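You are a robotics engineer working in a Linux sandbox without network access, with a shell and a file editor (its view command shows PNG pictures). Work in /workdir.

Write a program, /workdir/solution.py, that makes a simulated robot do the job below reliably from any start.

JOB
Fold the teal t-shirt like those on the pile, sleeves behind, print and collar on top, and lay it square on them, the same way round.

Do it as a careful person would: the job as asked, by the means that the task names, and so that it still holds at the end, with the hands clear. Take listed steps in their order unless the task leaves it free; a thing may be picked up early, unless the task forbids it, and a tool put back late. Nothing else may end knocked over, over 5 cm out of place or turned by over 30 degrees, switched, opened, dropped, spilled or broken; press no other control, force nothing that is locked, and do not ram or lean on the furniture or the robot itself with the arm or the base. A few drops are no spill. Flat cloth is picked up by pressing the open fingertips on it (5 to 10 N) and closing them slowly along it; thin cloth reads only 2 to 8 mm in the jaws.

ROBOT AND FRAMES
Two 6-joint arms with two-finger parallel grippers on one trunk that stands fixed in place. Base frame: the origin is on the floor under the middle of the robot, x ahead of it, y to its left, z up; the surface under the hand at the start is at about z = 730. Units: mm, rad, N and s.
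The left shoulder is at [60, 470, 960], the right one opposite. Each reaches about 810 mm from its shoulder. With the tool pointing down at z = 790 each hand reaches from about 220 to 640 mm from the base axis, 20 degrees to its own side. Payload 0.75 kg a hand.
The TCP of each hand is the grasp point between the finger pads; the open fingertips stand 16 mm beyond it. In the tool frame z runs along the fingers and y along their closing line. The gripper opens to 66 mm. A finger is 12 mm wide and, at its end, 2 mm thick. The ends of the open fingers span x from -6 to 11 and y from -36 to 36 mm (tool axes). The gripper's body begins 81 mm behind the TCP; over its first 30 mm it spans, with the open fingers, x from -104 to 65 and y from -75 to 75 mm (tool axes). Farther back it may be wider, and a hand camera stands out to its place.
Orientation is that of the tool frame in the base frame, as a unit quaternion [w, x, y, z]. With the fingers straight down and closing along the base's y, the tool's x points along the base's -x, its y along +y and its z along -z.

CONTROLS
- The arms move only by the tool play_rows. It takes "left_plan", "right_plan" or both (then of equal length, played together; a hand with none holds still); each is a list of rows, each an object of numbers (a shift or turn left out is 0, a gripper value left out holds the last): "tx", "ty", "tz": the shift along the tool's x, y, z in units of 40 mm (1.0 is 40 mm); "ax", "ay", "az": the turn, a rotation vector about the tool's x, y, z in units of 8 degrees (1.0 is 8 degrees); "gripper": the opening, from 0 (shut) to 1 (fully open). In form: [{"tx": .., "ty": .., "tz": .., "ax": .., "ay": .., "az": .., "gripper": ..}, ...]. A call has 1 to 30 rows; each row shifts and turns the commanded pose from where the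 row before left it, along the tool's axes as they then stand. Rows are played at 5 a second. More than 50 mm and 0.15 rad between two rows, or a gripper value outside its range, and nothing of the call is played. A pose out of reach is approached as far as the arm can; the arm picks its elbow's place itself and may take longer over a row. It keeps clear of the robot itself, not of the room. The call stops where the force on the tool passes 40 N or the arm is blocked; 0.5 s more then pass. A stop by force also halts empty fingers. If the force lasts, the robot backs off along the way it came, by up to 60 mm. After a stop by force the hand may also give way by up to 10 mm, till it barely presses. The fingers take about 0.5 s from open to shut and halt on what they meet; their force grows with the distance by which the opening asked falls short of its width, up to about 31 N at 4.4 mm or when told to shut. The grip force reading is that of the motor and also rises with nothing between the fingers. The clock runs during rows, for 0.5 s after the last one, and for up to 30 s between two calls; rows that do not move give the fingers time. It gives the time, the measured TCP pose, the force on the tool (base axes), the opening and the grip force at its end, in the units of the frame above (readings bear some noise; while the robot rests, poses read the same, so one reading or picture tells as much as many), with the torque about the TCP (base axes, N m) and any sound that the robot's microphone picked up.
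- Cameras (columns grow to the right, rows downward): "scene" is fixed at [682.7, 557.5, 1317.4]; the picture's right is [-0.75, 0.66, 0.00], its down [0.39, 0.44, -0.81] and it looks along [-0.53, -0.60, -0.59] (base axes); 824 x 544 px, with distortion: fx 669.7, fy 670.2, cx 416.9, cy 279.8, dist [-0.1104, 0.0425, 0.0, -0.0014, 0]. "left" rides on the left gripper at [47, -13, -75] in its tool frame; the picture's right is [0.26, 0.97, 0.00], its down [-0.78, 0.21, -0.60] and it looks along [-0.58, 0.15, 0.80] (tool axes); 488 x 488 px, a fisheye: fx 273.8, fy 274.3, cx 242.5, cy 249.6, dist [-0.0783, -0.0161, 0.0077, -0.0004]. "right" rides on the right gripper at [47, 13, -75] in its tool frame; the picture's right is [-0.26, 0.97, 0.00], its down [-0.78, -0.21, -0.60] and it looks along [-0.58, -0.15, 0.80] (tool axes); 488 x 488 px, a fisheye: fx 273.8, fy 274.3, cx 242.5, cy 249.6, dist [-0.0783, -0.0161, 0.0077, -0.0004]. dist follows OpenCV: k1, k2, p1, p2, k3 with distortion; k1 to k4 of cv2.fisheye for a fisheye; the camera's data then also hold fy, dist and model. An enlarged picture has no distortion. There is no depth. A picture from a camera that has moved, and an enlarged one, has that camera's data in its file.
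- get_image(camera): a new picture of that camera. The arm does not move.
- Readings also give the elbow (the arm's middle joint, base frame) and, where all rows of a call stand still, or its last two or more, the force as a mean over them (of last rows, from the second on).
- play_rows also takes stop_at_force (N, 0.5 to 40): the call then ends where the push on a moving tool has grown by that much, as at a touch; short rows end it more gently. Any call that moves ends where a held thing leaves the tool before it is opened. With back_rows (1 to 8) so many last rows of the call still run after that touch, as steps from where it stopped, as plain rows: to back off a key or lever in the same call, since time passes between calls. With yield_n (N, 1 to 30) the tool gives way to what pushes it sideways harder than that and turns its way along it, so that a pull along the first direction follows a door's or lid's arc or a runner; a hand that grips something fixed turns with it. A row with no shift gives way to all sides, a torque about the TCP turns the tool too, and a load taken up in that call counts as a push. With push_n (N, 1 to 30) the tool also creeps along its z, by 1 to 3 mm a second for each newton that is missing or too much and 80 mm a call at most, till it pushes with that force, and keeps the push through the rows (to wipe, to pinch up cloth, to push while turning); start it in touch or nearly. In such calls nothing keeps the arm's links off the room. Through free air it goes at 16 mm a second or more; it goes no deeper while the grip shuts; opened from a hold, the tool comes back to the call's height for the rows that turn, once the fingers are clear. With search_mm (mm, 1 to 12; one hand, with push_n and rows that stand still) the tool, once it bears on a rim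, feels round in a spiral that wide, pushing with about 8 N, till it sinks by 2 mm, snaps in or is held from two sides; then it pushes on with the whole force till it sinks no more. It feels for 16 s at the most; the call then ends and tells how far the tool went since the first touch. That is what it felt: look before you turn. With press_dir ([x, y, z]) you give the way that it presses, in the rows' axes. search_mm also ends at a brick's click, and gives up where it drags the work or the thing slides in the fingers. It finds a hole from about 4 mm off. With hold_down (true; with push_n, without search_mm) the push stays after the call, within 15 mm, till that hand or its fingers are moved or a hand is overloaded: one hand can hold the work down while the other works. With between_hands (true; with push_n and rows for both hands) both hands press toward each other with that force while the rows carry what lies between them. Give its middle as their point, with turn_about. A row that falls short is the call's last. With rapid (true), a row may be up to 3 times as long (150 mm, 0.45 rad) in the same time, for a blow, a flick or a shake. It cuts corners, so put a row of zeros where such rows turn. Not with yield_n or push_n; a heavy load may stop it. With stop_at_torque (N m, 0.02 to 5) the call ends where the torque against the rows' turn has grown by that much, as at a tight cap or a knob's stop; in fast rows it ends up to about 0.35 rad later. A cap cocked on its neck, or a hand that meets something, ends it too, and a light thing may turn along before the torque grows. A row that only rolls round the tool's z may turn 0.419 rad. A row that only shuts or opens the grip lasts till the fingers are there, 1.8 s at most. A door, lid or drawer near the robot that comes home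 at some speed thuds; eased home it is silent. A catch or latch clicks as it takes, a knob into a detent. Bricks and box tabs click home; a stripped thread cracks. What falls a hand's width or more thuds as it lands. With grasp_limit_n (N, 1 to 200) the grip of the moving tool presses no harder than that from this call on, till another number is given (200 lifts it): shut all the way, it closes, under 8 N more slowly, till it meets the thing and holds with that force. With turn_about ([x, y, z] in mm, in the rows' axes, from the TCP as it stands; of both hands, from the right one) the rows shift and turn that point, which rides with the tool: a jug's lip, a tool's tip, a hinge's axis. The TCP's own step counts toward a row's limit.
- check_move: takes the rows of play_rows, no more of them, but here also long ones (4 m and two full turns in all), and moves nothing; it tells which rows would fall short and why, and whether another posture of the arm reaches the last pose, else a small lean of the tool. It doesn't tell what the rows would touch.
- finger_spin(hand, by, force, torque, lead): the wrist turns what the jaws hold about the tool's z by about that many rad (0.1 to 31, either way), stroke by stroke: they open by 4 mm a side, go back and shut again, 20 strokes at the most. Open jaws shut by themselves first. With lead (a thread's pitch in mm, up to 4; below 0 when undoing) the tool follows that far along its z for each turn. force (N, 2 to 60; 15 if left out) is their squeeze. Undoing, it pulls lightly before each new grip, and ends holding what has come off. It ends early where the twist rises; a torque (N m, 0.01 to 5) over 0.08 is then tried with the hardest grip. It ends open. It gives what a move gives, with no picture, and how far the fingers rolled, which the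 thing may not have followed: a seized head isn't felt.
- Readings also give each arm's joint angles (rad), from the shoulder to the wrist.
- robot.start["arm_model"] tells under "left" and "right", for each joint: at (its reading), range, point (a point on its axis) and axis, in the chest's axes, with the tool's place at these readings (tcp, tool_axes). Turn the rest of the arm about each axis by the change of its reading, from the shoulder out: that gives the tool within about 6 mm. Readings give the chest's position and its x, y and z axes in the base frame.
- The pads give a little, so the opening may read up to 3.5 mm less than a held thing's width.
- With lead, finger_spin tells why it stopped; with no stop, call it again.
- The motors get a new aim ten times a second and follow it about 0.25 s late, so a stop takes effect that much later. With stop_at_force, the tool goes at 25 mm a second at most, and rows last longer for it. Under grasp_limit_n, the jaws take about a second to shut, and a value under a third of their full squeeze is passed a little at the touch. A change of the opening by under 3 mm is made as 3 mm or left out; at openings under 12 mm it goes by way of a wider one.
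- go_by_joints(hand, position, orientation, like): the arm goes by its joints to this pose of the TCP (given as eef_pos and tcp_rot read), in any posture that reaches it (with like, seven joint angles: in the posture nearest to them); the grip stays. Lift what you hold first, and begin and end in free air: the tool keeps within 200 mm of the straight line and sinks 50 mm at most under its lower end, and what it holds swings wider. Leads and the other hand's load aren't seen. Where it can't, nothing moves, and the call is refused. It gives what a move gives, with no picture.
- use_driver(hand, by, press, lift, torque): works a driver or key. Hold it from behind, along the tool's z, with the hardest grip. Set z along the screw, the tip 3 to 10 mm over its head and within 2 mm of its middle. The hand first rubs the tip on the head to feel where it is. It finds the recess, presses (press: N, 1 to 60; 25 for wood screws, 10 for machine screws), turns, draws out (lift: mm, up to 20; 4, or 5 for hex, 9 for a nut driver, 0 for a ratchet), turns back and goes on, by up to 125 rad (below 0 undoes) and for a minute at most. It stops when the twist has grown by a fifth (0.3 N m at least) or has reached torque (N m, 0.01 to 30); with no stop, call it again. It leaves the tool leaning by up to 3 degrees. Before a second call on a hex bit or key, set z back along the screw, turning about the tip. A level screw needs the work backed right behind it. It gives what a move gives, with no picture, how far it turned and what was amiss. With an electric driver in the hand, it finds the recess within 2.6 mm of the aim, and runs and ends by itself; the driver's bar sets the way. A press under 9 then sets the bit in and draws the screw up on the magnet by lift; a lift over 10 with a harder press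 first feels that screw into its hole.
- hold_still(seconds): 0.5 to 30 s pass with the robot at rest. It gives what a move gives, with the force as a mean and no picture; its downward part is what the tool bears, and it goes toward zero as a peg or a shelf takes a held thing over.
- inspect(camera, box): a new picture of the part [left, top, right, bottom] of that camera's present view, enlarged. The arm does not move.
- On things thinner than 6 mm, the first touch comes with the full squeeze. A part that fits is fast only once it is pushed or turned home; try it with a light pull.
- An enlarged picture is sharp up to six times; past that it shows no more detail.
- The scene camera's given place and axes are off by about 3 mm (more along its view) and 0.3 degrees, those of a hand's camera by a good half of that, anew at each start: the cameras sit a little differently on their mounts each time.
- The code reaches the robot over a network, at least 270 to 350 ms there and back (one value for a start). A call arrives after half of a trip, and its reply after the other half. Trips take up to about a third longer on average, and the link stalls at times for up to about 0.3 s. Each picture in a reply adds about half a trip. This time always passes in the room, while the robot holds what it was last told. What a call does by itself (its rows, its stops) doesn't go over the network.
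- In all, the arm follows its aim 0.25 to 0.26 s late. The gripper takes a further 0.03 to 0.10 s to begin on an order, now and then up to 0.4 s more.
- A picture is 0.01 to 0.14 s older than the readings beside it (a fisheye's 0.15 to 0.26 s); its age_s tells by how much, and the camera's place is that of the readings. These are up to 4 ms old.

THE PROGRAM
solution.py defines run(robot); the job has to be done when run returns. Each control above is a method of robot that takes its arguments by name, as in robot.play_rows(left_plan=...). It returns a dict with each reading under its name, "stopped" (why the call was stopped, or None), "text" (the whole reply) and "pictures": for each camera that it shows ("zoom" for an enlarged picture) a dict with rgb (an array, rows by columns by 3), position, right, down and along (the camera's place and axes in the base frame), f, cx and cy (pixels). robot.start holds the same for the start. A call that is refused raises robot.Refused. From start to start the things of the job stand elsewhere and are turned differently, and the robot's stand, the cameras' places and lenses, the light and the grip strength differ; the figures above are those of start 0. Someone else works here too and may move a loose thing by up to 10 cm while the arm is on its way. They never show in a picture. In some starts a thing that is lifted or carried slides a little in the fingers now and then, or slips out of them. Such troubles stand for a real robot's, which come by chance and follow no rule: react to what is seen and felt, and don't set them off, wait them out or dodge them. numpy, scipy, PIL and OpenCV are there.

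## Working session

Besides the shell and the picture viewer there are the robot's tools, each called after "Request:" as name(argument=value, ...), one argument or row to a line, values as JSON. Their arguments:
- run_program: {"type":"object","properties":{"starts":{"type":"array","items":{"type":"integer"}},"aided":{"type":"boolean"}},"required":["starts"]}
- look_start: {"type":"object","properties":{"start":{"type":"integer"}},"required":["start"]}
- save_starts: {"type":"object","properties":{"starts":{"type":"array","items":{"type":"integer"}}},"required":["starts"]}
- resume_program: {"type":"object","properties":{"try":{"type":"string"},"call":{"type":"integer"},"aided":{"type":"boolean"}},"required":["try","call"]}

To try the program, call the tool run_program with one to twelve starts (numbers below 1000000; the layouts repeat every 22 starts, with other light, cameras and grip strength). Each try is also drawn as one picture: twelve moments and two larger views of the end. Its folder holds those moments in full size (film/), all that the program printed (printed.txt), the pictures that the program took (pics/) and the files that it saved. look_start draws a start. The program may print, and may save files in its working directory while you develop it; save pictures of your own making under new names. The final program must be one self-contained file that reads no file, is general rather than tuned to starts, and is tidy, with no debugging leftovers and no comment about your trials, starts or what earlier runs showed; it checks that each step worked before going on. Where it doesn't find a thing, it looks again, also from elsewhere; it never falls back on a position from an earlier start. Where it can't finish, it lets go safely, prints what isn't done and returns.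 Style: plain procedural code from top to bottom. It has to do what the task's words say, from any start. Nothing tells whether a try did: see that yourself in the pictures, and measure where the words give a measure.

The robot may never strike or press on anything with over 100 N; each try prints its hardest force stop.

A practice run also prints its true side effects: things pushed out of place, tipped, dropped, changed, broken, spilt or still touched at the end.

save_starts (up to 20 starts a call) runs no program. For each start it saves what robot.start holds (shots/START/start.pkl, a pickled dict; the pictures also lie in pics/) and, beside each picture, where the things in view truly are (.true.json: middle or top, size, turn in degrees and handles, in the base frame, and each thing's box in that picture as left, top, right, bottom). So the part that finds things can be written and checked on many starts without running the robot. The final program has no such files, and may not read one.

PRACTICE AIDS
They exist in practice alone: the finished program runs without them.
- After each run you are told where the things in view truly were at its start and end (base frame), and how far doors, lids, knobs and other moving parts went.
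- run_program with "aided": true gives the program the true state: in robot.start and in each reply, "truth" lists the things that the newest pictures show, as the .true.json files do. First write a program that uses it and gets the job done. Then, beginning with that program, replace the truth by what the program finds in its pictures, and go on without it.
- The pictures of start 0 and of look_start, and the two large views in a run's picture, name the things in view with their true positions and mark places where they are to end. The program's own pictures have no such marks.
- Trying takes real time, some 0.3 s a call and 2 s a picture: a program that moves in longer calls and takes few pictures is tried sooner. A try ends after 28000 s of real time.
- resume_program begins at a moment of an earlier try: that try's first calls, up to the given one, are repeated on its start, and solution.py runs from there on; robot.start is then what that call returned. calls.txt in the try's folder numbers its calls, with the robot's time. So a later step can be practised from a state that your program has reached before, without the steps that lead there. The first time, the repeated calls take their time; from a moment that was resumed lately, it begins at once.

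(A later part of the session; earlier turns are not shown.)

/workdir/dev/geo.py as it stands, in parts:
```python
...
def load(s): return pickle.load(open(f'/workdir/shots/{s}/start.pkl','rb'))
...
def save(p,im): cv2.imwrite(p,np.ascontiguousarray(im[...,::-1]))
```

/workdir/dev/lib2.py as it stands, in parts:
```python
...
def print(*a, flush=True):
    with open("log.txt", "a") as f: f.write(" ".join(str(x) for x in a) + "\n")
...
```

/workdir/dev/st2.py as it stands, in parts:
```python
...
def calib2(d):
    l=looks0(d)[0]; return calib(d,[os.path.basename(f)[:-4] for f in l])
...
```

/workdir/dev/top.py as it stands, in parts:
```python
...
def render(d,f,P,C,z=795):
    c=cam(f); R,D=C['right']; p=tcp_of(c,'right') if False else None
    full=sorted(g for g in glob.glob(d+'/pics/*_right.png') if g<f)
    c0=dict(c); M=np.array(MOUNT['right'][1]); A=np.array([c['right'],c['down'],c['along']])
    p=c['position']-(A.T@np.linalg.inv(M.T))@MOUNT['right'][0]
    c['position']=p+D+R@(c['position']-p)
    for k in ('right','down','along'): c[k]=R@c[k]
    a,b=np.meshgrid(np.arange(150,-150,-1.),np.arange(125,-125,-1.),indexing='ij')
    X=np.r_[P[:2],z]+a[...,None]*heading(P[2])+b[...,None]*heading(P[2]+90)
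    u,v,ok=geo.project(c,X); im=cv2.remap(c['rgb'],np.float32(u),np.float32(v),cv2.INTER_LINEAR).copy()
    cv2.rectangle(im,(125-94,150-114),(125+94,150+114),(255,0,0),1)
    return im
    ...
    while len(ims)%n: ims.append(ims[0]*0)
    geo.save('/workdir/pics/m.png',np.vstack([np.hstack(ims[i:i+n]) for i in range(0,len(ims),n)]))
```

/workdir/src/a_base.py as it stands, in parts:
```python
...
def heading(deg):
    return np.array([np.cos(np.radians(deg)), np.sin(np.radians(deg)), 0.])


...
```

Request:
run_program(
  starts=[400,401,402,403,404,405,406,407,408,409,410,411],
)

```text
start 400: the program ran to its end; ended at 315 s after 164 calls; force stops 0; side effects: none; picture: runs/058_start400/film.png
truly, at the start (base frame, mm): teal t-shirt middle [499.0, 109.0, 732.0], its own corners (two of the hem, then the upper outer ends) [[295.0, -90.0, 732.0], [245.0, 239.0, 732.0], [575.0, 376.0, 733.0], [650.0, -123.0, 733.0]], the middle of its top edge [700.0, 139.0, 732.0], 100% lying open; folded teal t-shirt middle [479.0, -287.0, 761.0], turned -88.0 degrees; folded teal t-shirt middle [490.0, -294.0, 740.0], turned -91.0 degrees
truly, at the end (base frame, mm): teal t-shirt middle [474.0, -287.0, 782.0], its own corners (two of the hem, then the upper outer ends) [[577.0, -187.0, 770.0], [523.0, -252.0, 773.0], [483.0, -220.0, 772.0], [517.0, -306.0, 781.0]], the middle of its top edge [592.0, -284.0, 774.0], 29% lying open; folded teal t-shirt middle [491.0, -283.0, 761.0], turned -83.0 degrees; folded teal t-shirt middle [495.0, -285.0, 740.0], turned -85.0 degrees

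start 401: the program ran to its end; ended at 288 s after 160 calls; force stops 0; side effects: none; picture: runs/058_start401/film.png
truly, at the start (base frame, mm): teal t-shirt middle [450.0, 81.0, 732.0], its own corners (two of the hem, then the upper outer ends) [[196.0, -49.0, 732.0], [246.0, 281.0, 732.0], [602.0, 313.0, 733.0], [525.0, -186.0, 733.0]], the middle of its top edge [651.0, 50.0, 732.0], 100% lying open; folded teal t-shirt middle [332.0, -309.0, 761.0], turned -104.0 degrees; folded teal t-shirt middle [339.0, -321.0, 740.0], turned -107.0 degrees
truly, at the end (base frame, mm): teal t-shirt middle [341.0, -299.0, 782.0], its own corners (two of the hem, then the upper outer ends) [[428.0, -311.0, 773.0], [415.0, -326.0, 776.0], [416.0, -268.0, 773.0], [341.0, -346.0, 781.0]], the middle of its top edge [450.0, -338.0, 772.0], 29% lying open; folded teal t-shirt middle [343.0, -304.0, 761.0], turned -110.0 degrees; folded teal t-shirt middle [355.0, -312.0, 740.0], turned -109.0 degrees; mixing dish middle [372.0, -750.0, 928.0], turned 0.0 degrees
truly, parts that move: top sink counter drawer slides from 0 (shut) to 475 (open) mm: 0 at the start, 0 to 0 on the way, 0 at the end

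start 402: the program ran to its end; ended at 320 s after 172 calls; force stops 0; side effects: none; picture: runs/058_start402/film.png
truly, at the start (base frame, mm): teal t-shirt middle [485.0, 154.0, 732.0], its own corners (two of the hem, then the upper outer ends) [[214.0, 64.0, 732.0], [313.0, 382.0, 732.0], [670.0, 361.0, 733.0], [519.0, -121.0, 733.0]], the middle of its top edge [678.0, 94.0, 732.0], 100% lying open; folded teal t-shirt middle [320.0, -328.0, 761.0], turned -83.0 degrees; folded teal t-shirt middle [333.0, -330.0, 740.0], turned -85.0 degrees
truly, at the end (base frame, mm): teal t-shirt middle [338.0, -324.0, 783.0], its own corners (two of the hem, then the upper outer ends) [[438.0, -269.0, 773.0], [403.0, -313.0, 773.0], [356.0, -257.0, 773.0], [378.0, -358.0, 784.0]], the middle of its top edge [454.0, -324.0, 773.0], 28% lying open; folded teal t-shirt middle [349.0, -325.0, 761.0], turned -87.0 degrees; folded teal t-shirt middle [364.0, -326.0, 740.0], turned -88.0 degrees; mixing dish middle [372.0, -750.0, 928.0], turned 0.0 degrees

start 403: the program ran to its end; ended at 323 s after 173 calls; force stops 0; side effects: none; picture: runs/058_start403/film.png
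truly, at the start (base frame, mm): teal t-shirt middle [437.0, 138.0, 732.0], its own corners (two of the hem, then the upper outer ends) [[201.0, -23.0, 732.0], [210.0, 310.0, 732.0], [559.0, 387.0, 733.0], [545.0, -117.0, 733.0]], the middle of its top edge [640.0, 133.0, 732.0], 100% lying open
truly, at the end (base frame, mm): teal t-shirt middle [379.0, -393.0, 783.0], its own corners (two of the hem, then the upper outer ends) [[472.0, -339.0, 773.0], [438.0, -376.0, 775.0], [395.0, -326.0, 773.0], [426.0, -413.0, 783.0]], the middle of its top edge [498.0, -387.0, 773.0], 29% lying open; folded teal t-shirt middle [390.0, -392.0, 761.0], turned -82.0 degrees; folded teal t-shirt middle [403.0, -389.0, 740.0], turned -82.0 degrees

start 404: the program ran to its end; ended at 363 s after 197 calls; force stops 0; side effects: none; picture: runs/058_start404/film.png
truly, at the start (base frame, mm): teal t-shirt middle [465.0, 134.0, 732.0], its own corners (two of the hem, then the upper outer ends) [[277.0, -80.0, 732.0], [202.0, 244.0, 732.0], [520.0, 406.0, 733.0], [634.0, -85.0, 733.0]], the middle of its top edge [662.0, 180.0, 732.0], 100% lying open; folded teal t-shirt middle [506.0, -344.0, 761.0], turned -119.0 degrees; folded teal t-shirt middle [510.0, -351.0, 740.0], turned -121.0 degrees
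truly, at the end (base frame, mm): teal t-shirt middle [501.0, -355.0, 783.0], its own corners (two of the hem, then the upper outer ends) [[621.0, -324.0, 773.0], [574.0, -365.0, 773.0], [543.0, -301.0, 772.0], [520.0, -397.0, 781.0]], the middle of its top edge [607.0, -392.0, 776.0], 28% lying open; folded teal t-shirt middle [508.0, -359.0, 761.0], turned -108.0 degrees; folded teal t-shirt middle [513.0, -363.0, 740.0], turned -108.0 degrees; mixing dish middle [372.0, -750.0, 928.0], turned 0.0 degrees

start 405: the program ran to its end; ended at 318 s after 171 calls; force stops 0; side effects: none; picture: runs/058_start405/film.png
truly, at the start (base frame, mm): teal t-shirt middle [475.0, 129.0, 732.0], its own corners (two of the hem, then the upper outer ends) [[267.0, -67.0, 732.0], [224.0, 264.0, 732.0], [556.0, 394.0, 733.0], [622.0, -106.0, 733.0]], the middle of its top edge [676.0, 155.0, 732.0], 100% lying open; folded teal t-shirt middle [436.0, -325.0, 761.0], turned -78.0 degrees; folded teal t-shirt middle [450.0, -324.0, 740.0], turned -81.0 degrees
truly, at the end (base frame, mm): teal t-shirt middle [411.0, -322.0, 782.0], its own corners (two of the hem, then the upper outer ends) [[495.0, -259.0, 773.0], [481.0, -313.0, 773.0], [421.0, -262.0, 773.0], [455.0, -346.0, 781.0]], the middle of its top edge [527.0, -304.0, 774.0], 29% lying open; folded teal t-shirt middle [430.0, -321.0, 761.0], turned -77.0 degrees; folded teal t-shirt middle [440.0, -317.0, 740.0], turned -78.0 degrees; mixing dish middle [422.0, -750.0, 928.0], turned 0.0 degrees
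truly, parts that move: top sink counter drawer slides from 0 (shut) to 475 (open) mm: 0 at the start, 0 to 0 on the way, 0 at the end; spray bottle trigger turns from 0 (shut) to 20 (open) degrees: -0 at the start, -0 to -0 on the way, -0 at the end; second sink counter drawer slides from 0 (shut) to 475 (open) mm: 0 at the start, 0 to 0 on the way, 0 at the end

start 406: the program ran to its end; ended at 325 s after 170 calls; force stops 0; side effects: none; picture: runs/058_start406/film.png
truly, at the start (base frame, mm): teal t-shirt middle [472.0, 117.0, 732.0], its own corners (two of the hem, then the upper outer ends) [[283.0, -97.0, 732.0], [209.0, 228.0, 732.0], [527.0, 389.0, 733.0], [640.0, -103.0, 733.0]], the middle of its top edge [670.0, 163.0, 732.0], 100% lying open; folded teal t-shirt middle [468.0, -322.0, 761.0], turned -71.0 degrees; folded teal t-shirt middle [481.0, -323.0, 740.0], turned -74.0 degrees
truly, at the end (base frame, mm): teal t-shirt middle [456.0, -315.0, 782.0], its own corners (two of the hem, then the upper outer ends) [[541.0, -266.0, 773.0], [536.0, -292.0, 773.0], [463.0, -245.0, 773.0], [516.0, -337.0, 781.0]], the middle of its top edge [565.0, -283.0, 773.0], 28% lying open; folded teal t-shirt middle [465.0, -316.0, 761.0], turned -72.0 degrees; folded teal t-shirt middle [475.0, -314.0, 740.0], turned -75.0 degrees; mixing dish middle [372.0, -750.0, 928.0], turned 0.0 degrees
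truly, parts that move: top sink counter drawer slides from 0 (shut) to 475 (open) mm: 0 at the start, 0 to 0 on the way, 0 at the end

start 407: the program ran to its end; ended at 358 s after 190 calls; force stops 0; side effects: none; picture: runs/058_start407/film.png
truly, at the start (base frame, mm): teal t-shirt middle [501.0, 135.0, 732.0], its own corners (two of the hem, then the upper outer ends) [[248.0, 4.0, 732.0], [296.0, 334.0, 732.0], [652.0, 368.0, 733.0], [577.0, -131.0, 732.0]], the middle of its top edge [702.0, 105.0, 732.0], 100% lying open
truly, at the end (base frame, mm): teal t-shirt middle [503.0, -350.0, 782.0], its own corners (two of the hem, then the upper outer ends) [[590.0, -310.0, 774.0], [571.0, -354.0, 777.0], [546.0, -303.0, 773.0], [537.0, -393.0, 781.0]], the middle of its top edge [621.0, -339.0, 773.0], 29% lying open; folded teal t-shirt middle [507.0, -353.0, 761.0], turned -89.0 degrees; folded teal t-shirt middle [508.0, -355.0, 740.0], turned -91.0 degrees

start 408: the program ran to its end; ended at 312 s after 172 calls; force stops 0; side effects: none; picture: runs/058_start408/film.png
truly, at the start (base frame, mm): teal t-shirt middle [456.0, 154.0, 732.0], its own corners (two of the hem, then the upper outer ends) [[250.0, -44.0, 732.0], [203.0, 286.0, 732.0], [534.0, 420.0, 733.0], [605.0, -80.0, 733.0]], the middle of its top edge [657.0, 182.0, 732.0], 100% lying open; folded teal t-shirt middle [384.0, -312.0, 761.0], turned -115.0 degrees; folded teal t-shirt middle [389.0, -318.0, 740.0], turned -118.0 degrees
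truly, at the end (base frame, mm): teal t-shirt middle [365.0, -302.0, 783.0], its own corners (two of the hem, then the upper outer ends) [[459.0, -311.0, 773.0], [431.0, -321.0, 773.0], [412.0, -258.0, 773.0], [371.0, -344.0, 783.0]], the middle of its top edge [471.0, -345.0, 773.0], 28% lying open; folded teal t-shirt middle [373.0, -308.0, 761.0], turned -109.0 degrees; folded teal t-shirt middle [383.0, -313.0, 740.0], turned -110.0 degrees; mixing dish middle [372.0, -750.0, 928.0], turned 0.0 degrees

start 409: the program ran to its end; ended at 302 s after 160 calls; force stops 0; side effects: none; picture: runs/058_start409/film.png
truly, at the start (base frame, mm): teal t-shirt middle [452.0, 151.0, 732.0], its own corners (two of the hem, then the upper outer ends) [[242.0, -42.0, 732.0], [202.0, 289.0, 732.0], [536.0, 415.0, 733.0], [596.0, -86.0, 733.0]], the middle of its top edge [653.0, 175.0, 732.0], 100% lying open; folded teal t-shirt middle [436.0, -301.0, 761.0], turned -75.0 degrees; folded teal t-shirt middle [449.0, -300.0, 740.0], turned -77.0 degrees
truly, at the end (base frame, mm): teal t-shirt middle [408.0, -305.0, 783.0], its own corners (two of the hem, then the upper outer ends) [[493.0, -211.0, 773.0], [461.0, -259.0, 773.0], [420.0, -231.0, 772.0], [432.0, -326.0, 788.0]], the middle of its top edge [522.0, -285.0, 776.0], 28% lying open; folded teal t-shirt middle [420.0, -302.0, 761.0], turned -72.0 degrees; folded teal t-shirt middle [432.0, -300.0, 740.0], turned -73.0 degrees

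start 410: the program ran to its end; ended at 306 s after 172 calls; force stops 0; side effects: none; picture: runs/058_start410/film.png
truly, at the start (base frame, mm): teal t-shirt middle [450.0, 186.0, 732.0], its own corners (two of the hem, then the upper outer ends) [[246.0, -14.0, 732.0], [196.0, 315.0, 732.0], [525.0, 453.0, 733.0], [602.0, -46.0, 733.0]], the middle of its top edge [651.0, 217.0, 732.0], 100% lying open; folded teal t-shirt middle [411.0, -331.0, 761.0], turned -69.0 degrees; folded teal t-shirt middle [424.0, -333.0, 740.0], turned -71.0 degrees
truly, at the end (base frame, mm): teal t-shirt middle [412.0, -335.0, 782.0], its own corners (two of the hem, then the upper outer ends) [[487.0, -262.0, 773.0], [467.0, -304.0, 777.0], [421.0, -254.0, 773.0], [469.0, -353.0, 781.0]], the middle of its top edge [530.0, -307.0, 768.0], 29% lying open; folded teal t-shirt middle [411.0, -333.0, 761.0], turned -70.0 degrees; folded teal t-shirt middle [425.0, -331.0, 740.0], turned -72.0 degrees; mixing dish middle [372.0, -750.0, 928.0], turned 0.0 degrees
truly, parts that move: top sink counter drawer slides from 0 (shut) to 475 (open) mm: 0 at the start, 0 to 0 on the way, 0 at the end; spray bottle trigger turns from 0 (shut) to 20 (open) degrees: -0 at the start, -0 to -0 on the way, -0 at the end

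start 411: the program ran to its end; ended at 299 s after 159 calls; force stops 0; side effects: none; picture: runs/058_start411/film.png
truly, at the start (base frame, mm): teal t-shirt middle [456.0, 175.0, 732.0], its own corners (two of the hem, then the upper outer ends) [[221.0, 14.0, 732.0], [228.0, 347.0, 732.0], [577.0, 425.0, 733.0], [565.0, -80.0, 733.0]], the middle of its top edge [659.0, 170.0, 732.0], 100% lying open; folded teal t-shirt middle [395.0, -294.0, 761.0], turned -100.0 degrees; folded teal t-shirt middle [403.0, -309.0, 740.0], turned -102.0 degrees
truly, at the end (base frame, mm): teal t-shirt middle [376.0, -279.0, 782.0], its own corners (two of the hem, then the upper outer ends) [[462.0, -270.0, 773.0], [448.0, -287.0, 777.0], [426.0, -232.0, 773.0], [393.0, -319.0, 781.0]], the middle of its top edge [494.0, -299.0, 772.0], 29% lying open; folded teal t-shirt middle [380.0, -288.0, 761.0], turned -100.0 degrees; folded teal t-shirt middle [392.0, -300.0, 740.0], turned -100.0 degrees
```

```bash
cd /workdir; ls runs/058_start400 runs/058_start400/film; ls runs/058_start400/pics | tail -6; cat runs/058_*/printed.txt; cat > dev/fin.py <<'E'
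# judge unaided tries: true end pose of the top slab (typed in from the tool's reply) over the program's last look
from top import *
import json
run=sys.argv[1]; T=json.load(open('/workdir/dev/end_%s.json'%run)); ims=[]; sc=[]
for k,(P,mid,hemA,hemB,slA,slB,neck) in T.items():
    d='/workdir/runs/%s_start%s'%(run,k); P=np.array(P,float)+[0,0,90]
    f=sorted(glob.glob(d+'/pics/*_right.png'))[-1]; im=render(d,f,P,calib2(d))
    w=lambda p:np.array([(np.array(p[:2])-P[:2])@heading(P[2])[:2],(np.array(p[:2])-P[:2])@heading(P[2]+90)[:2]])
    print(k,'middle',w(mid).round(),'hems',w(hemA).round(),w(hemB).round(),'sleeves',w(slA).round(),w(slB).round(),'neck',w(neck).round())
    a,b=w(neck); cv2.circle(im,(int(125-b),int(150-a)),3,(255,255,0),-1)
    cv2.putText(im,k,(3,14),0,0.5,(0,0,255),2); ims.append(im)
while len(ims)%6: ims.append(ims[0]*0)
geo.save('/workdir/pics/m.png',np.vstack([np.hstack(ims[i:i+6]) for i in range(0,len(ims),6)]))
E
cat > dev/end_058.json <<'E'
{"400":[[491,-283,-83],[474,-287],[577,-187],[523,-252],[483,-220],[517,-306],[592,-284]],
"401":[[343,-304,-110],[341,-299],[428,-311],[415,-326],[416,-268],[341,-346],[450,-338]],
"402":[[349,-325,-87],[338,-324],[438,-269],[403,-313],[356,-257],[378,-358],[454,-324]],
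"403":[[390,-392,-82],[379,-393],[472,-339],[438,-376],[395,-326],[426,-413],[498,-387]],
"404":[[508,-359,-108],[501,-355],[621,-324],[574,-365],[543,-301],[520,-397],[607,-392]],
"405":[[430,-321,-77],[411,-322],[495,-259],[481,-313],[421,-262],[455,-346],[527,-304]],
"406":[[465,-316,-72],[456,-315],[541,-266],[536,-292],[463,-245],[516,-337],[565,-283]],
"407":[[507,-353,-89],[503,-350],[590,-310],[571,-354],[546,-303],[537,-393],[621,-339]],
"408":[[373,-308,-109],[365,-302],[459,-311],[431,-321],[412,-258],[371,-344],[471,-345]],
"409":[[420,-302,-72],[408,-305],[493,-211],[461,-259],[420,-231],[432,-326],[522,-285]],
"410":[[411,-333,-70],[412,-335],[487,-262],[467,-304],[421,-254],[469,-353],[530,-307]],
"411":[[380,-288,-100],[376,-279],[462,-270],[448,-287],[426,-232],[393,-319],[494,-299]]}
E
cd dev; python3 fin.py 058
```

```text
runs/058_start400:
calls.txt
film
film.png
pics
printed.txt
solution.py

runs/058_start400/film:
00_0s.png
01_11s.png
02_52s.png
03_70s.png
04_97s.png
05_124s.png
06_137s.png
07_172s.png
08_221s.png
09_263s.png
10_296s.png
11_315s.png
178_scene.json
178_scene.png
186_right.json
186_right.png
187_scene.json
187_scene.png
400 middle [-17.  -2.] hems [97. 85.] [36. 27.] sleeves [-0. 64.] [ 23. -26.] neck [100. -13.]
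401 middle [-4.  4.] hems [82. 22.] [75.  4.] sleeves [56. 59.] [ 12. -40.] neck [112.   5.]
402 middle [-11.   2.] hems [92. 51.] [55.  9.] sleeves [11. 68.] [ 27. -34.] neck [105.  -4.]
403 middle [-11.   1.] hems [89. 41.] [50.  9.] sleeves [14. 65.] [ 33. -26.] neck [108. -10.]
404 middle [-8.  2.] hems [97. 68.] [65. 15.] sleeves [15. 66.] [ 23. -32.] neck [104.  -1.]
405 middle [-19.   3.] hems [77. 46.] [51. -4.] sleeves [ 5. 60.] [ 19. -30.] neck [98. -5.]
406 middle [-8.  4.] hems [88. 24.] [75.  1.] sleeves [20. 68.] [ 42. -36.] neck [105.   0.]
407 middle [-4.  3.] hems [84. 42.] [64. -2.] sleeves [40. 49.] [ 29. -41.] neck [114.  12.]
408 middle [-10.   3.] hems [82. 25.] [59.  7.] sleeves [21. 60.] [ 10. -35.] neck [105.  -3.]
409 middle [-12.   1.] hems [98. 64.] [52. 28.] sleeves [22. 68.] [  4. -27.] neck [102. -15.]
410 middle [ 0. -2.] hems [96. 41.] [63.  8.] sleeves [36. 71.] [ 48. -39.] neck [121. -16.]
411 middle [-6.  8.] hems [78. 32.] [67. 13.] sleeves [36. 63.] [ 18. -28.] neck [114.   9.]
```

View /workdir/pics/m.png

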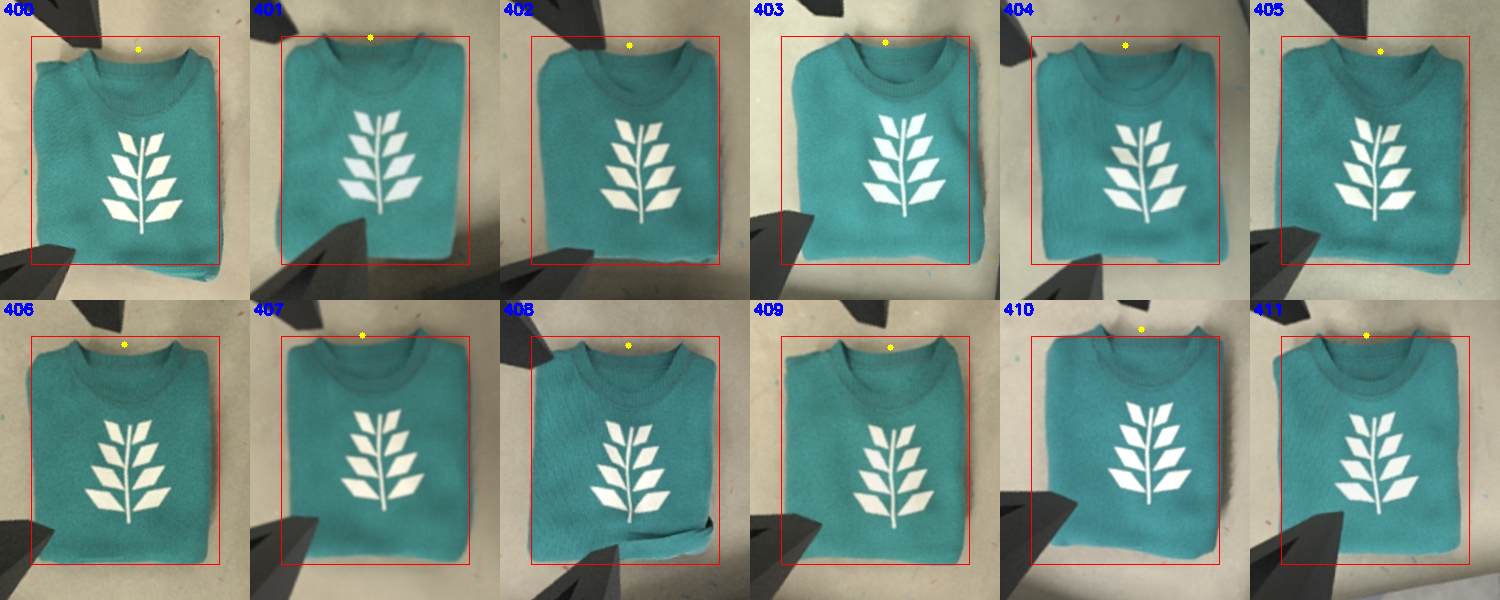

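View /workdir/runs/058_start400/film.png

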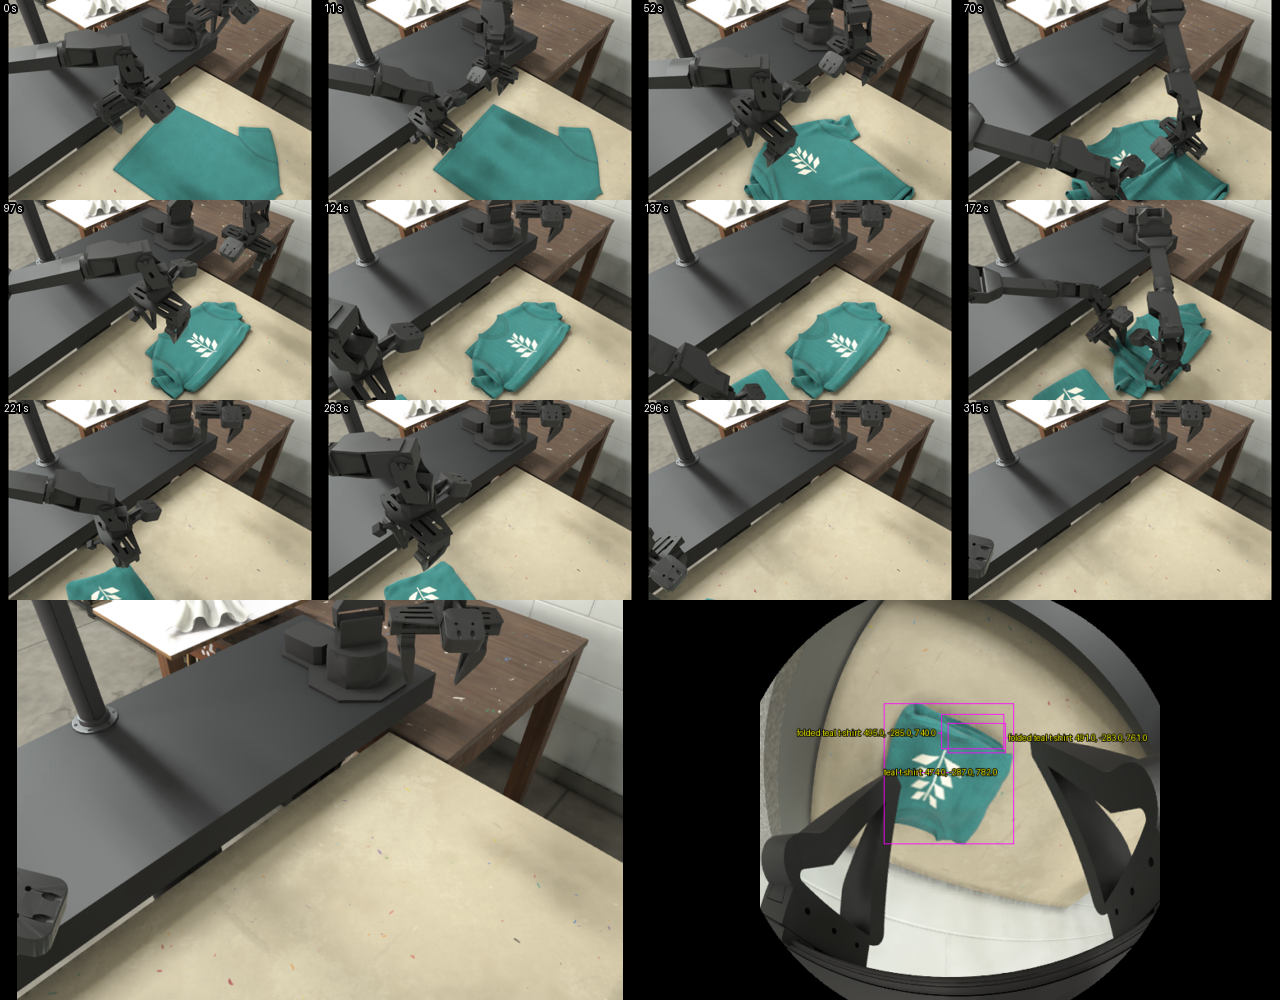

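```bash
cd /workdir; python3 - <<'E'
import cv2,glob,numpy as np
rows=[]
for k in ("400","408"):
    fs=sorted(glob.glob("runs/058_start%s/pics/*_right.png"%k))[-3:]
    rows.append(np.hstack([cv2.resize(cv2.imread(f)[40:340,90:410],(512,480),interpolation=cv2.INTER_CUBIC) for f in fs]))
cv2.imwrite("pics/r.png",np.vstack(rows))
E
```

```text
(no output)
```

View /workdir/pics/r.png

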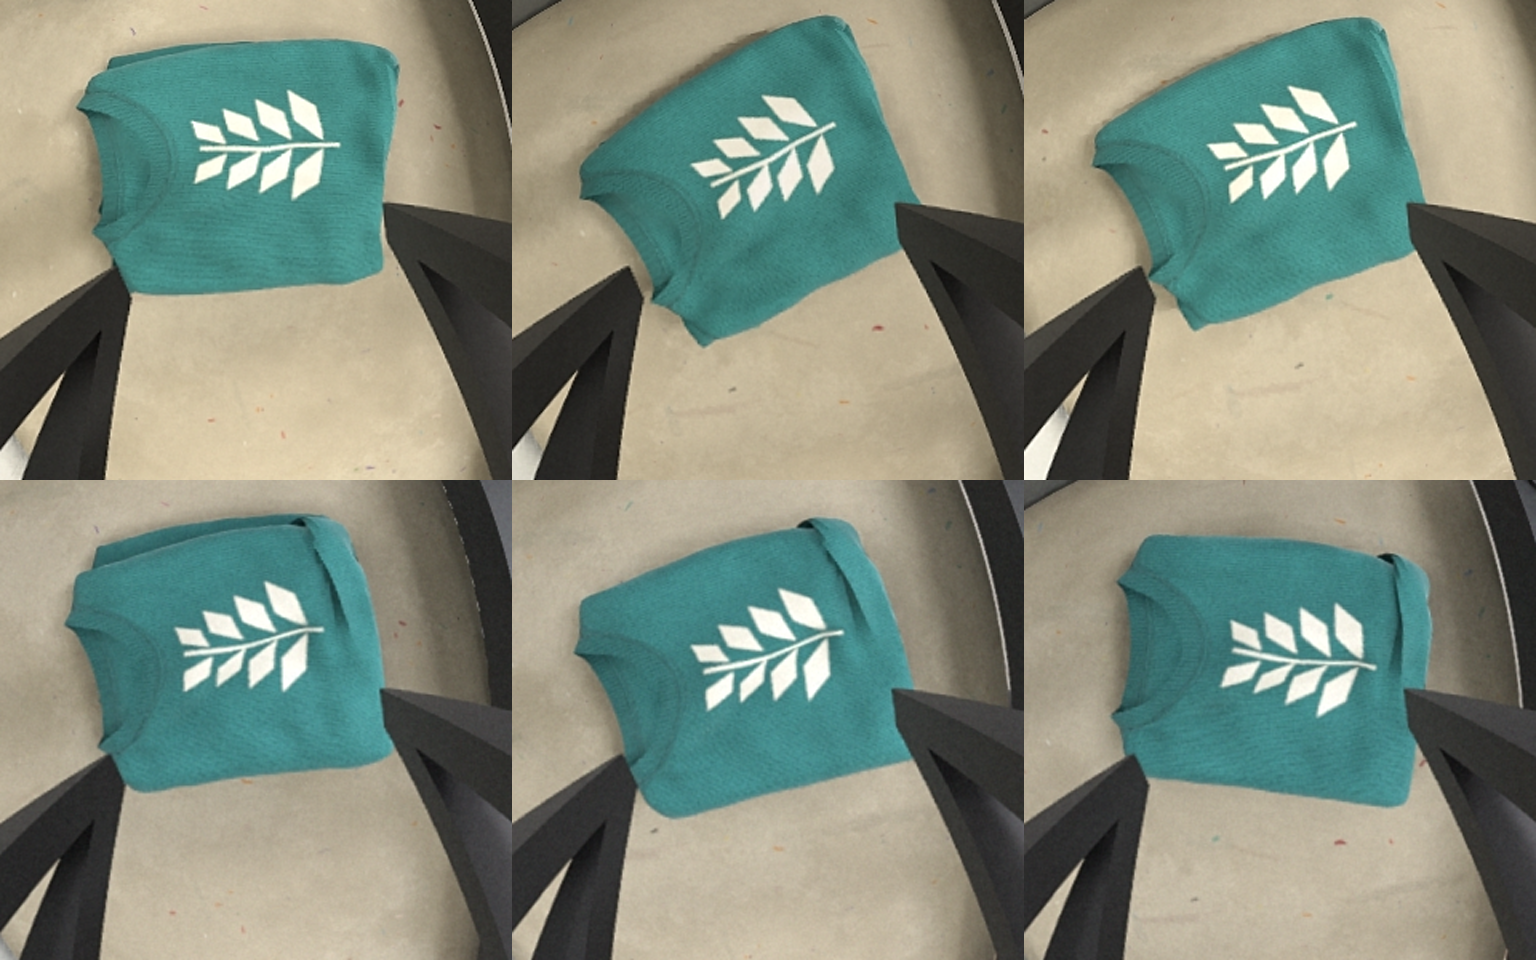

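Request:
run_program(
  starts=[412,413,414,415,416,417,418,419,420,421],
)

```text
start 412: the program ran to its end; ended at 327 s after 174 calls; force stops 0; side effects: none; picture: runs/059_start412/film.png
truly, at the start (base frame, mm): teal t-shirt middle [458.0, 129.0, 732.0], its own corners (two of the hem, then the upper outer ends) [[192.0, 26.0, 732.0], [275.0, 348.0, 732.0], [632.0, 345.0, 733.0], [506.0, -144.0, 733.0]], the middle of its top edge [654.0, 79.0, 732.0], 100% lying open; folded teal t-shirt middle [359.0, -337.0, 761.0], turned -58.0 degrees; folded teal t-shirt middle [371.0, -342.0, 740.0], turned -61.0 degrees
truly, at the end (base frame, mm): teal t-shirt middle [364.0, -326.0, 782.0], its own corners (two of the hem, then the upper outer ends) [[426.0, -253.0, 773.0], [436.0, -290.0, 774.0], [370.0, -255.0, 773.0], [409.0, -346.0, 781.0]], the middle of its top edge [465.0, -267.0, 773.0], 29% lying open; folded teal t-shirt middle [373.0, -325.0, 761.0], turned -59.0 degrees; folded teal t-shirt middle [382.0, -327.0, 740.0], turned -62.0 degrees

start 413: the program ran to its end; ended at 339 s after 179 calls; force stops 0; side effects: none; picture: runs/059_start413/film.png
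truly, at the start (base frame, mm): teal t-shirt middle [521.0, 149.0, 732.0], its own corners (two of the hem, then the upper outer ends) [[273.0, 8.0, 732.0], [308.0, 339.0, 732.0], [662.0, 388.0, 733.0], [609.0, -114.0, 733.0]], the middle of its top edge [723.0, 128.0, 732.0], 100% lying open
truly, at the end (base frame, mm): teal t-shirt middle [515.0, -303.0, 782.0], its own corners (two of the hem, then the upper outer ends) [[611.0, -263.0, 773.0], [580.0, -293.0, 775.0], [554.0, -246.0, 773.0], [550.0, -340.0, 782.0]], the middle of its top edge [629.0, -300.0, 772.0], 29% lying open; folded teal t-shirt middle [517.0, -306.0, 761.0], turned -86.0 degrees; folded teal t-shirt middle [519.0, -307.0, 740.0], turned -89.0 degrees

start 414: the program ran to its end; ended at 308 s after 152 calls; force stops 0; side effects: none; picture: runs/059_start414/film.png
truly, at the start (base frame, mm): teal t-shirt middle [481.0, 158.0, 732.0], its own corners (two of the hem, then the upper outer ends) [[254.0, -14.0, 732.0], [245.0, 319.0, 732.0], [589.0, 413.0, 733.0], [603.0, -91.0, 733.0]], the middle of its top edge [684.0, 163.0, 732.0], 100% lying open
truly, at the end (base frame, mm): teal t-shirt middle [398.0, -386.0, 783.0], its own corners (two of the hem, then the upper outer ends) [[486.0, -295.0, 780.0], [462.0, -346.0, 773.0], [399.0, -315.0, 773.0], [440.0, -408.0, 782.0]], the middle of its top edge [507.0, -366.0, 777.0], 27% lying open; folded teal t-shirt middle [407.0, -386.0, 761.0], turned -76.0 degrees; folded teal t-shirt middle [421.0, -383.0, 740.0], turned -75.0 degrees

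start 415: the program ran to its end; ended at 299 s after 163 calls; force stops 0; side effects: none; picture: runs/059_start415/film.png
truly, at the start (base frame, mm): teal t-shirt middle [472.0, 106.0, 732.0], its own corners (two of the hem, then the upper outer ends) [[262.0, -87.0, 732.0], [223.0, 244.0, 732.0], [557.0, 370.0, 733.0], [616.0, -132.0, 733.0]], the middle of its top edge [673.0, 129.0, 732.0], 100% lying open; folded teal t-shirt middle [434.0, -321.0, 761.0], turned -74.0 degrees; folded teal t-shirt middle [447.0, -320.0, 740.0], turned -76.0 degrees
truly, at the end (base frame, mm): teal t-shirt middle [406.0, -328.0, 783.0], its own corners (two of the hem, then the upper outer ends) [[493.0, -251.0, 773.0], [478.0, -295.0, 773.0], [424.0, -257.0, 773.0], [437.0, -362.0, 782.0]], the middle of its top edge [511.0, -294.0, 775.0], 27% lying open; folded teal t-shirt middle [408.0, -330.0, 761.0], turned -73.0 degrees; folded teal t-shirt middle [421.0, -329.0, 740.0], turned -74.0 degrees; mixing dish middle [372.0, -750.0, 928.0], turned 0.0 degrees

start 416: the program ran to its end; ended at 318 s after 173 calls; force stops 0; side effects: none; picture: runs/059_start416/film.png
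truly, at the start (base frame, mm): teal t-shirt middle [438.0, 57.0, 732.0], its own corners (two of the hem, then the upper outer ends) [[207.0, -111.0, 732.0], [206.0, 222.0, 732.0], [552.0, 310.0, 733.0], [553.0, -194.0, 733.0]], the middle of its top edge [641.0, 58.0, 732.0], 100% lying open; folded teal t-shirt middle [347.0, -303.0, 761.0], turned -74.0 degrees; folded teal t-shirt middle [360.0, -302.0, 740.0], turned -77.0 degrees
truly, at the end (base frame, mm): teal t-shirt middle [323.0, -303.0, 783.0], its own corners (two of the hem, then the upper outer ends) [[386.0, -236.0, 780.0], [394.0, -274.0, 773.0], [338.0, -232.0, 773.0], [354.0, -329.0, 783.0]], the middle of its top edge [433.0, -276.0, 779.0], 28% lying open; folded teal t-shirt middle [339.0, -303.0, 761.0], turned -72.0 degrees; folded teal t-shirt middle [349.0, -302.0, 740.0], turned -73.0 degrees; mixing dish middle [372.0, -750.0, 928.0], turned 0.0 degrees
truly, parts that move: top sink counter drawer slides from 0 (shut) to 475 (open) mm: 0 at the start, 0 to 0 on the way, 0 at the end

start 417: the program ran to its end; ended at 349 s after 180 calls; force stops 0; side effects: none; picture: runs/059_start417/film.png
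truly, at the start (base frame, mm): teal t-shirt middle [498.0, 131.0, 732.0], its own corners (two of the hem, then the upper outer ends) [[273.0, -43.0, 732.0], [261.0, 290.0, 732.0], [604.0, 387.0, 733.0], [622.0, -117.0, 733.0]], the middle of its top edge [701.0, 138.0, 732.0], 100% lying open
truly, at the end (base frame, mm): teal t-shirt middle [534.0, -356.0, 782.0], its own corners (two of the hem, then the upper outer ends) [[636.0, -328.0, 773.0], [582.0, -349.0, 777.0], [582.0, -312.0, 773.0], [573.0, -397.0, 783.0]], the middle of its top edge [653.0, -375.0, 773.0], 30% lying open; folded teal t-shirt middle [539.0, -356.0, 761.0], turned -97.0 degrees; folded teal t-shirt middle [540.0, -360.0, 740.0], turned -99.0 degrees

start 418: the program ran to its end; ended at 317 s after 184 calls; force stops 0; side effects: none; picture: runs/059_start418/film.png
truly, at the start (base frame, mm): teal t-shirt middle [442.0, 136.0, 732.0], its own corners (two of the hem, then the upper outer ends) [[184.0, 13.0, 732.0], [244.0, 341.0, 732.0], [600.0, 364.0, 733.0], [510.0, -133.0, 733.0]], the middle of its top edge [642.0, 100.0, 732.0], 100% lying open; folded teal t-shirt middle [444.0, -310.0, 761.0], turned -88.0 degrees; folded teal t-shirt middle [455.0, -317.0, 740.0], turned -91.0 degrees
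truly, at the end (base frame, mm): teal t-shirt middle [424.0, -320.0, 782.0], its own corners (two of the hem, then the upper outer ends) [[510.0, -284.0, 773.0], [498.0, -322.0, 776.0], [467.0, -275.0, 773.0], [455.0, -359.0, 781.0]], the middle of its top edge [541.0, -309.0, 773.0], 29% lying open; folded teal t-shirt middle [428.0, -315.0, 761.0], turned -86.0 degrees; folded teal t-shirt middle [447.0, -307.0, 740.0], turned -89.0 degrees; mixing dish middle [372.0, -750.0, 928.0], turned 0.0 degrees

start 419: the program ran to its end; ended at 323 s after 171 calls; force stops 0; side effects: none; picture: runs/059_start419/film.png
truly, at the start (base frame, mm): teal t-shirt middle [442.0, 139.0, 732.0], its own corners (two of the hem, then the upper outer ends) [[248.0, -70.0, 732.0], [182.0, 257.0, 732.0], [504.0, 409.0, 733.0], [604.0, -85.0, 733.0]], the middle of its top edge [641.0, 179.0, 732.0], 100% lying open; folded teal t-shirt middle [386.0, -346.0, 761.0], turned -75.0 degrees; folded teal t-shirt middle [400.0, -345.0, 740.0], turned -78.0 degrees
truly, at the end (base frame, mm): teal t-shirt middle [379.0, -348.0, 782.0], its own corners (two of the hem, then the upper outer ends) [[461.0, -298.0, 773.0], [452.0, -340.0, 775.0], [399.0, -289.0, 773.0], [426.0, -379.0, 781.0]], the middle of its top edge [495.0, -325.0, 773.0], 29% lying open; folded teal t-shirt middle [391.0, -345.0, 761.0], turned -77.0 degrees; folded teal t-shirt middle [403.0, -340.0, 740.0], turned -78.0 degrees; mixing dish middle [372.0, -750.0, 928.0], turned 0.0 degrees
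truly, parts that move: spray bottle trigger turns from 0 (shut) to 20 (open) degrees: -0 at the start, -0 to -0 on the way, -0 at the end

start 420: the program ran to its end; ended at 298 s after 158 calls; force stops 0; side effects: none; picture: runs/059_start420/film.png
truly, at the start (base frame, mm): teal t-shirt middle [415.0, 166.0, 732.0], its own corners (two of the hem, then the upper outer ends) [[188.0, -7.0, 732.0], [179.0, 326.0, 732.0], [523.0, 422.0, 733.0], [537.0, -83.0, 733.0]], the middle of its top edge [618.0, 172.0, 732.0], 100% lying open; folded teal t-shirt middle [310.0, -302.0, 761.0], turned -85.0 degrees; folded teal t-shirt middle [324.0, -307.0, 740.0], turned -88.0 degrees
truly, at the end (base frame, mm): teal t-shirt middle [328.0, -300.0, 782.0], its own corners (two of the hem, then the upper outer ends) [[418.0, -276.0, 774.0], [411.0, -309.0, 773.0], [366.0, -237.0, 773.0], [359.0, -339.0, 781.0]], the middle of its top edge [443.0, -315.0, 771.0], 28% lying open; folded teal t-shirt middle [329.0, -303.0, 761.0], turned -94.0 degrees; folded teal t-shirt middle [340.0, -311.0, 740.0], turned -94.0 degrees; mixing dish middle [372.0, -750.0, 928.0], turned 0.0 degrees

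start 421: the program ran to its end; ended at 396 s after 209 calls; force stops 0; side effects: none; picture: runs/059_start421/film.png
truly, at the start (base frame, mm): teal t-shirt middle [459.0, 137.0, 732.0], its own corners (two of the hem, then the upper outer ends) [[206.0, 5.0, 732.0], [254.0, 335.0, 732.0], [609.0, 371.0, 733.0], [537.0, -129.0, 733.0]], the middle of its top edge [660.0, 108.0, 732.0], 100% lying open; folded teal t-shirt middle [484.0, -367.0, 761.0], turned -97.0 degrees; folded teal t-shirt middle [493.0, -382.0, 740.0], turned -100.0 degrees
truly, at the end (base frame, mm): teal t-shirt middle [473.0, -373.0, 783.0], its own corners (two of the hem, then the upper outer ends) [[564.0, -350.0, 773.0], [538.0, -388.0, 777.0], [511.0, -318.0, 773.0], [499.0, -411.0, 782.0]], the middle of its top edge [594.0, -382.0, 773.0], 29% lying open; folded teal t-shirt middle [483.0, -373.0, 761.0], turned -96.0 degrees; folded teal t-shirt middle [486.0, -378.0, 740.0], turned -99.0 degrees
```

```bash
cd /workdir; cat runs/059_*/printed.txt; cat > dev/end_059.json <<'E'
{"412":[[373,-325,-59],[364,-326],[426,-253],[436,-290],[370,-255],[409,-346],[465,-267]],
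"413":[[517,-306,-86],[515,-303],[611,-263],[580,-293],[554,-246],[550,-340],[629,-300]],
"414":[[407,-386,-76],[398,-386],[486,-295],[462,-346],[399,-315],[440,-408],[507,-366]],
"415":[[408,-330,-73],[406,-328],[493,-251],[478,-295],[424,-257],[437,-362],[511,-294]],
"416":[[339,-303,-72],[323,-303],[386,-236],[394,-274],[338,-232],[354,-329],[433,-276]],
"417":[[539,-356,-97],[534,-356],[636,-328],[582,-349],[582,-312],[573,-397],[653,-375]],
"418":[[428,-315,-86],[424,-320],[510,-284],[498,-322],[467,-275],[455,-359],[541,-309]],
"419":[[391,-345,-77],[379,-348],[461,-298],[452,-340],[399,-289],[426,-379],[495,-325]],
"420":[[329,-303,-94],[328,-300],[418,-276],[411,-309],[366,-237],[359,-339],[443,-315]],
"421":[[483,-373,-96],[473,-373],[564,-350],[538,-388],[511,-318],[499,-411],[594,-382]]}
E
cd dev; sed -i 's/while len(ims)%6/while len(ims)%5/; s/ims\[i:i+6\]/ims[i:i+5]/; s/range(0,len(ims),6)/range(0,len(ims),5)/' fin.py; python3 fin.py 059; python3 -c "
import cv2; im=cv2.imread('/workdir/pics/m.png'); cv2.imwrite('/workdir/pics/m.png',cv2.resize(im,None,fx=1.3,fy=1.3,interpolation=cv2.INTER_CUBIC))"
```

```text
412 middle [-8.  4.] hems [83. 34.] [72. -2.] sleeves [33. 62.] [ 20. -37.] neck [109.   2.]
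413 middle [-2.  3.] hems [97. 36.] [64.  9.] sleeves [41. 57.] [ 31. -36.] neck [112.  -2.]
414 middle [-9.  2.] hems [99. 69.] [63. 26.] sleeves [ 9. 71.] [ 27. -29.] neck [102.  -5.]
415 middle [-1.  2.] hems [104.  51.] [77. 13.] sleeves [37. 65.] [ 18. -39.] neck [109.   4.]
416 middle [-15.   5.] hems [65. 49.] [61. 11.] sleeves [21. 68.] [  6. -29.] neck [98. -3.]
417 middle [-5. -1.] hems [93. 40.] [42. 12.] sleeves [37. 49.] [ 39. -37.] neck [115.  -5.]
418 middle [-4. -5.] hems [84. 25.] [ 69. -12.] sleeves [42. 37.] [ 24. -46.] neck [113.  -2.]
419 middle [-12.  -0.] hems [79. 30.] [61. -9.] sleeves [20. 53.] [ 26. -41.] neck [106.  -4.]
420 middle [-1.  3.] hems [87. 33.] [82. -0.] sleeves [32. 68.] [ 32. -34.] neck [115.  -4.]
421 middle [-10.  -1.] hems [78. 31.] [56. -9.] sleeves [22. 58.] [ 20. -36.] neck [111.   3.]
```

View /workdir/pics/m.png

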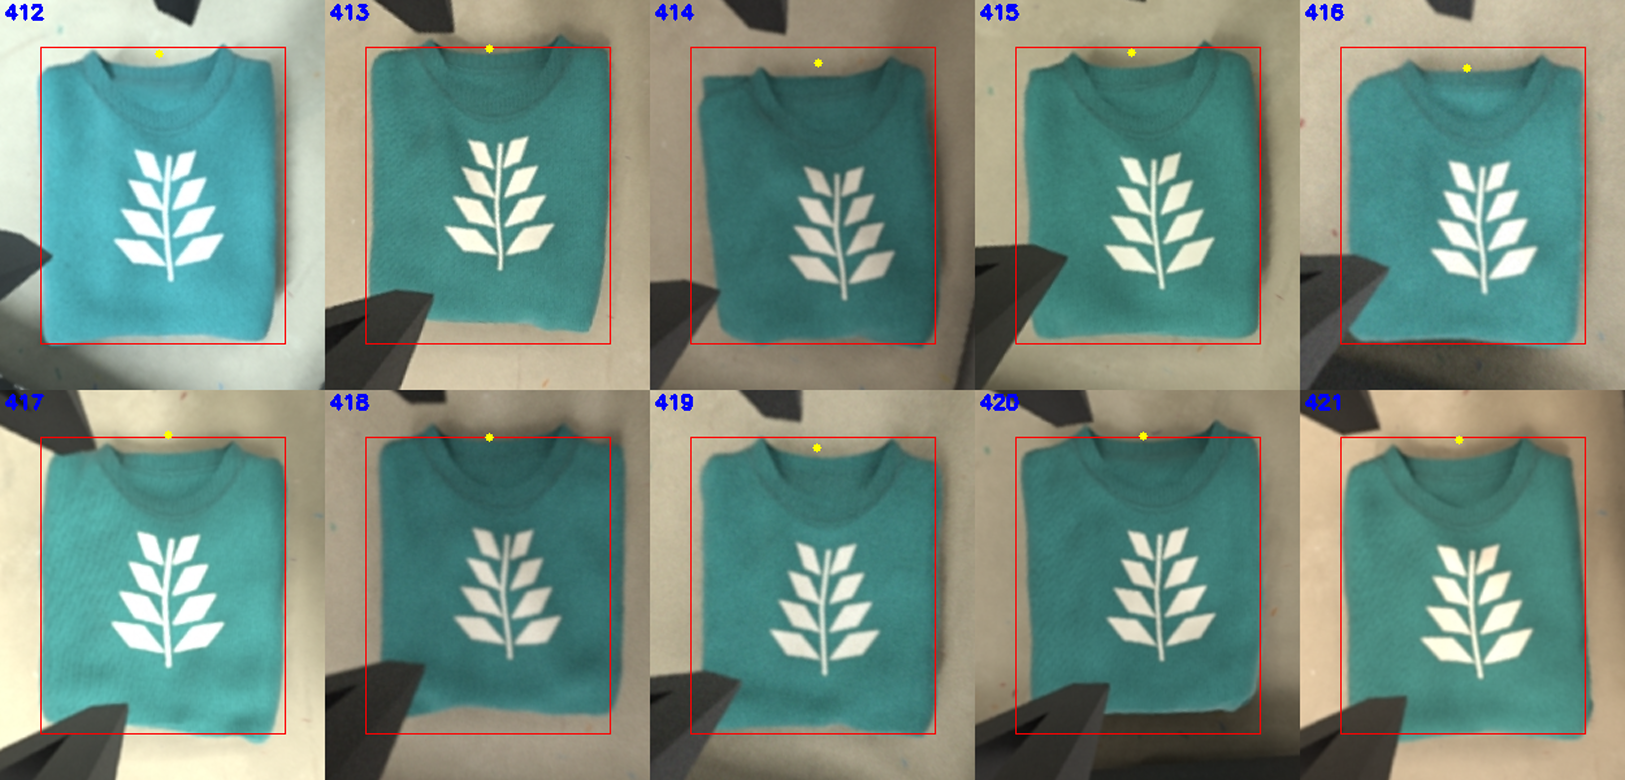

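```bash
cd /workdir; cmp solution.py runs/059_start421/solution.py && cmp solution.py runs/058_start400/solution.py && echo same; grep -c "open(\|pickle\|imread\|imwrite\|truth\|DEV" solution.py; cat runs/05[89]_*/printed.txt | wc -c; awk '{$1=$2=$3=""; print}' runs/05[89]_*/calls.txt | sort | uniq -c; for d in runs/05[89]_*; do echo -n "${d: -3}:$(ls $d/pics/*_left.png | wc -l) "; done; echo; grep -n "#" solution.py | grep -v "^[0-9]*:# ---" | cut -c1-140
```

```text
same
0
0
    937    get_image
   2866    play_rows
400:5 401:6 402:6 403:6 404:6 405:6 406:6 407:5 408:6 409:6 410:6 411:6 412:6 413:5 414:5 415:6 416:6 417:5 418:6 419:6 420:6 421:6 
32:# A frame is (x, y, yaw in degrees). Its origin is the middle of the folded front panel,
33:# a runs toward the collar and b to the left of that.
111:# Patterns weigh where cloth (above 0) and where print or table (below 0) should show.
228:# A pose is (fingertip position, tool axes); a station gives a pose for one hand or both.
722:# The hands' way over the pile: b, and the heights of the left and the right one.
745:# A push is (its heading in the pile's frame, its length, its slant from that heading, the turn that it gives).
746:# The fingers widen upward: with the tips tilted inward only they touch the pile, and what lies on it is spared.
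```

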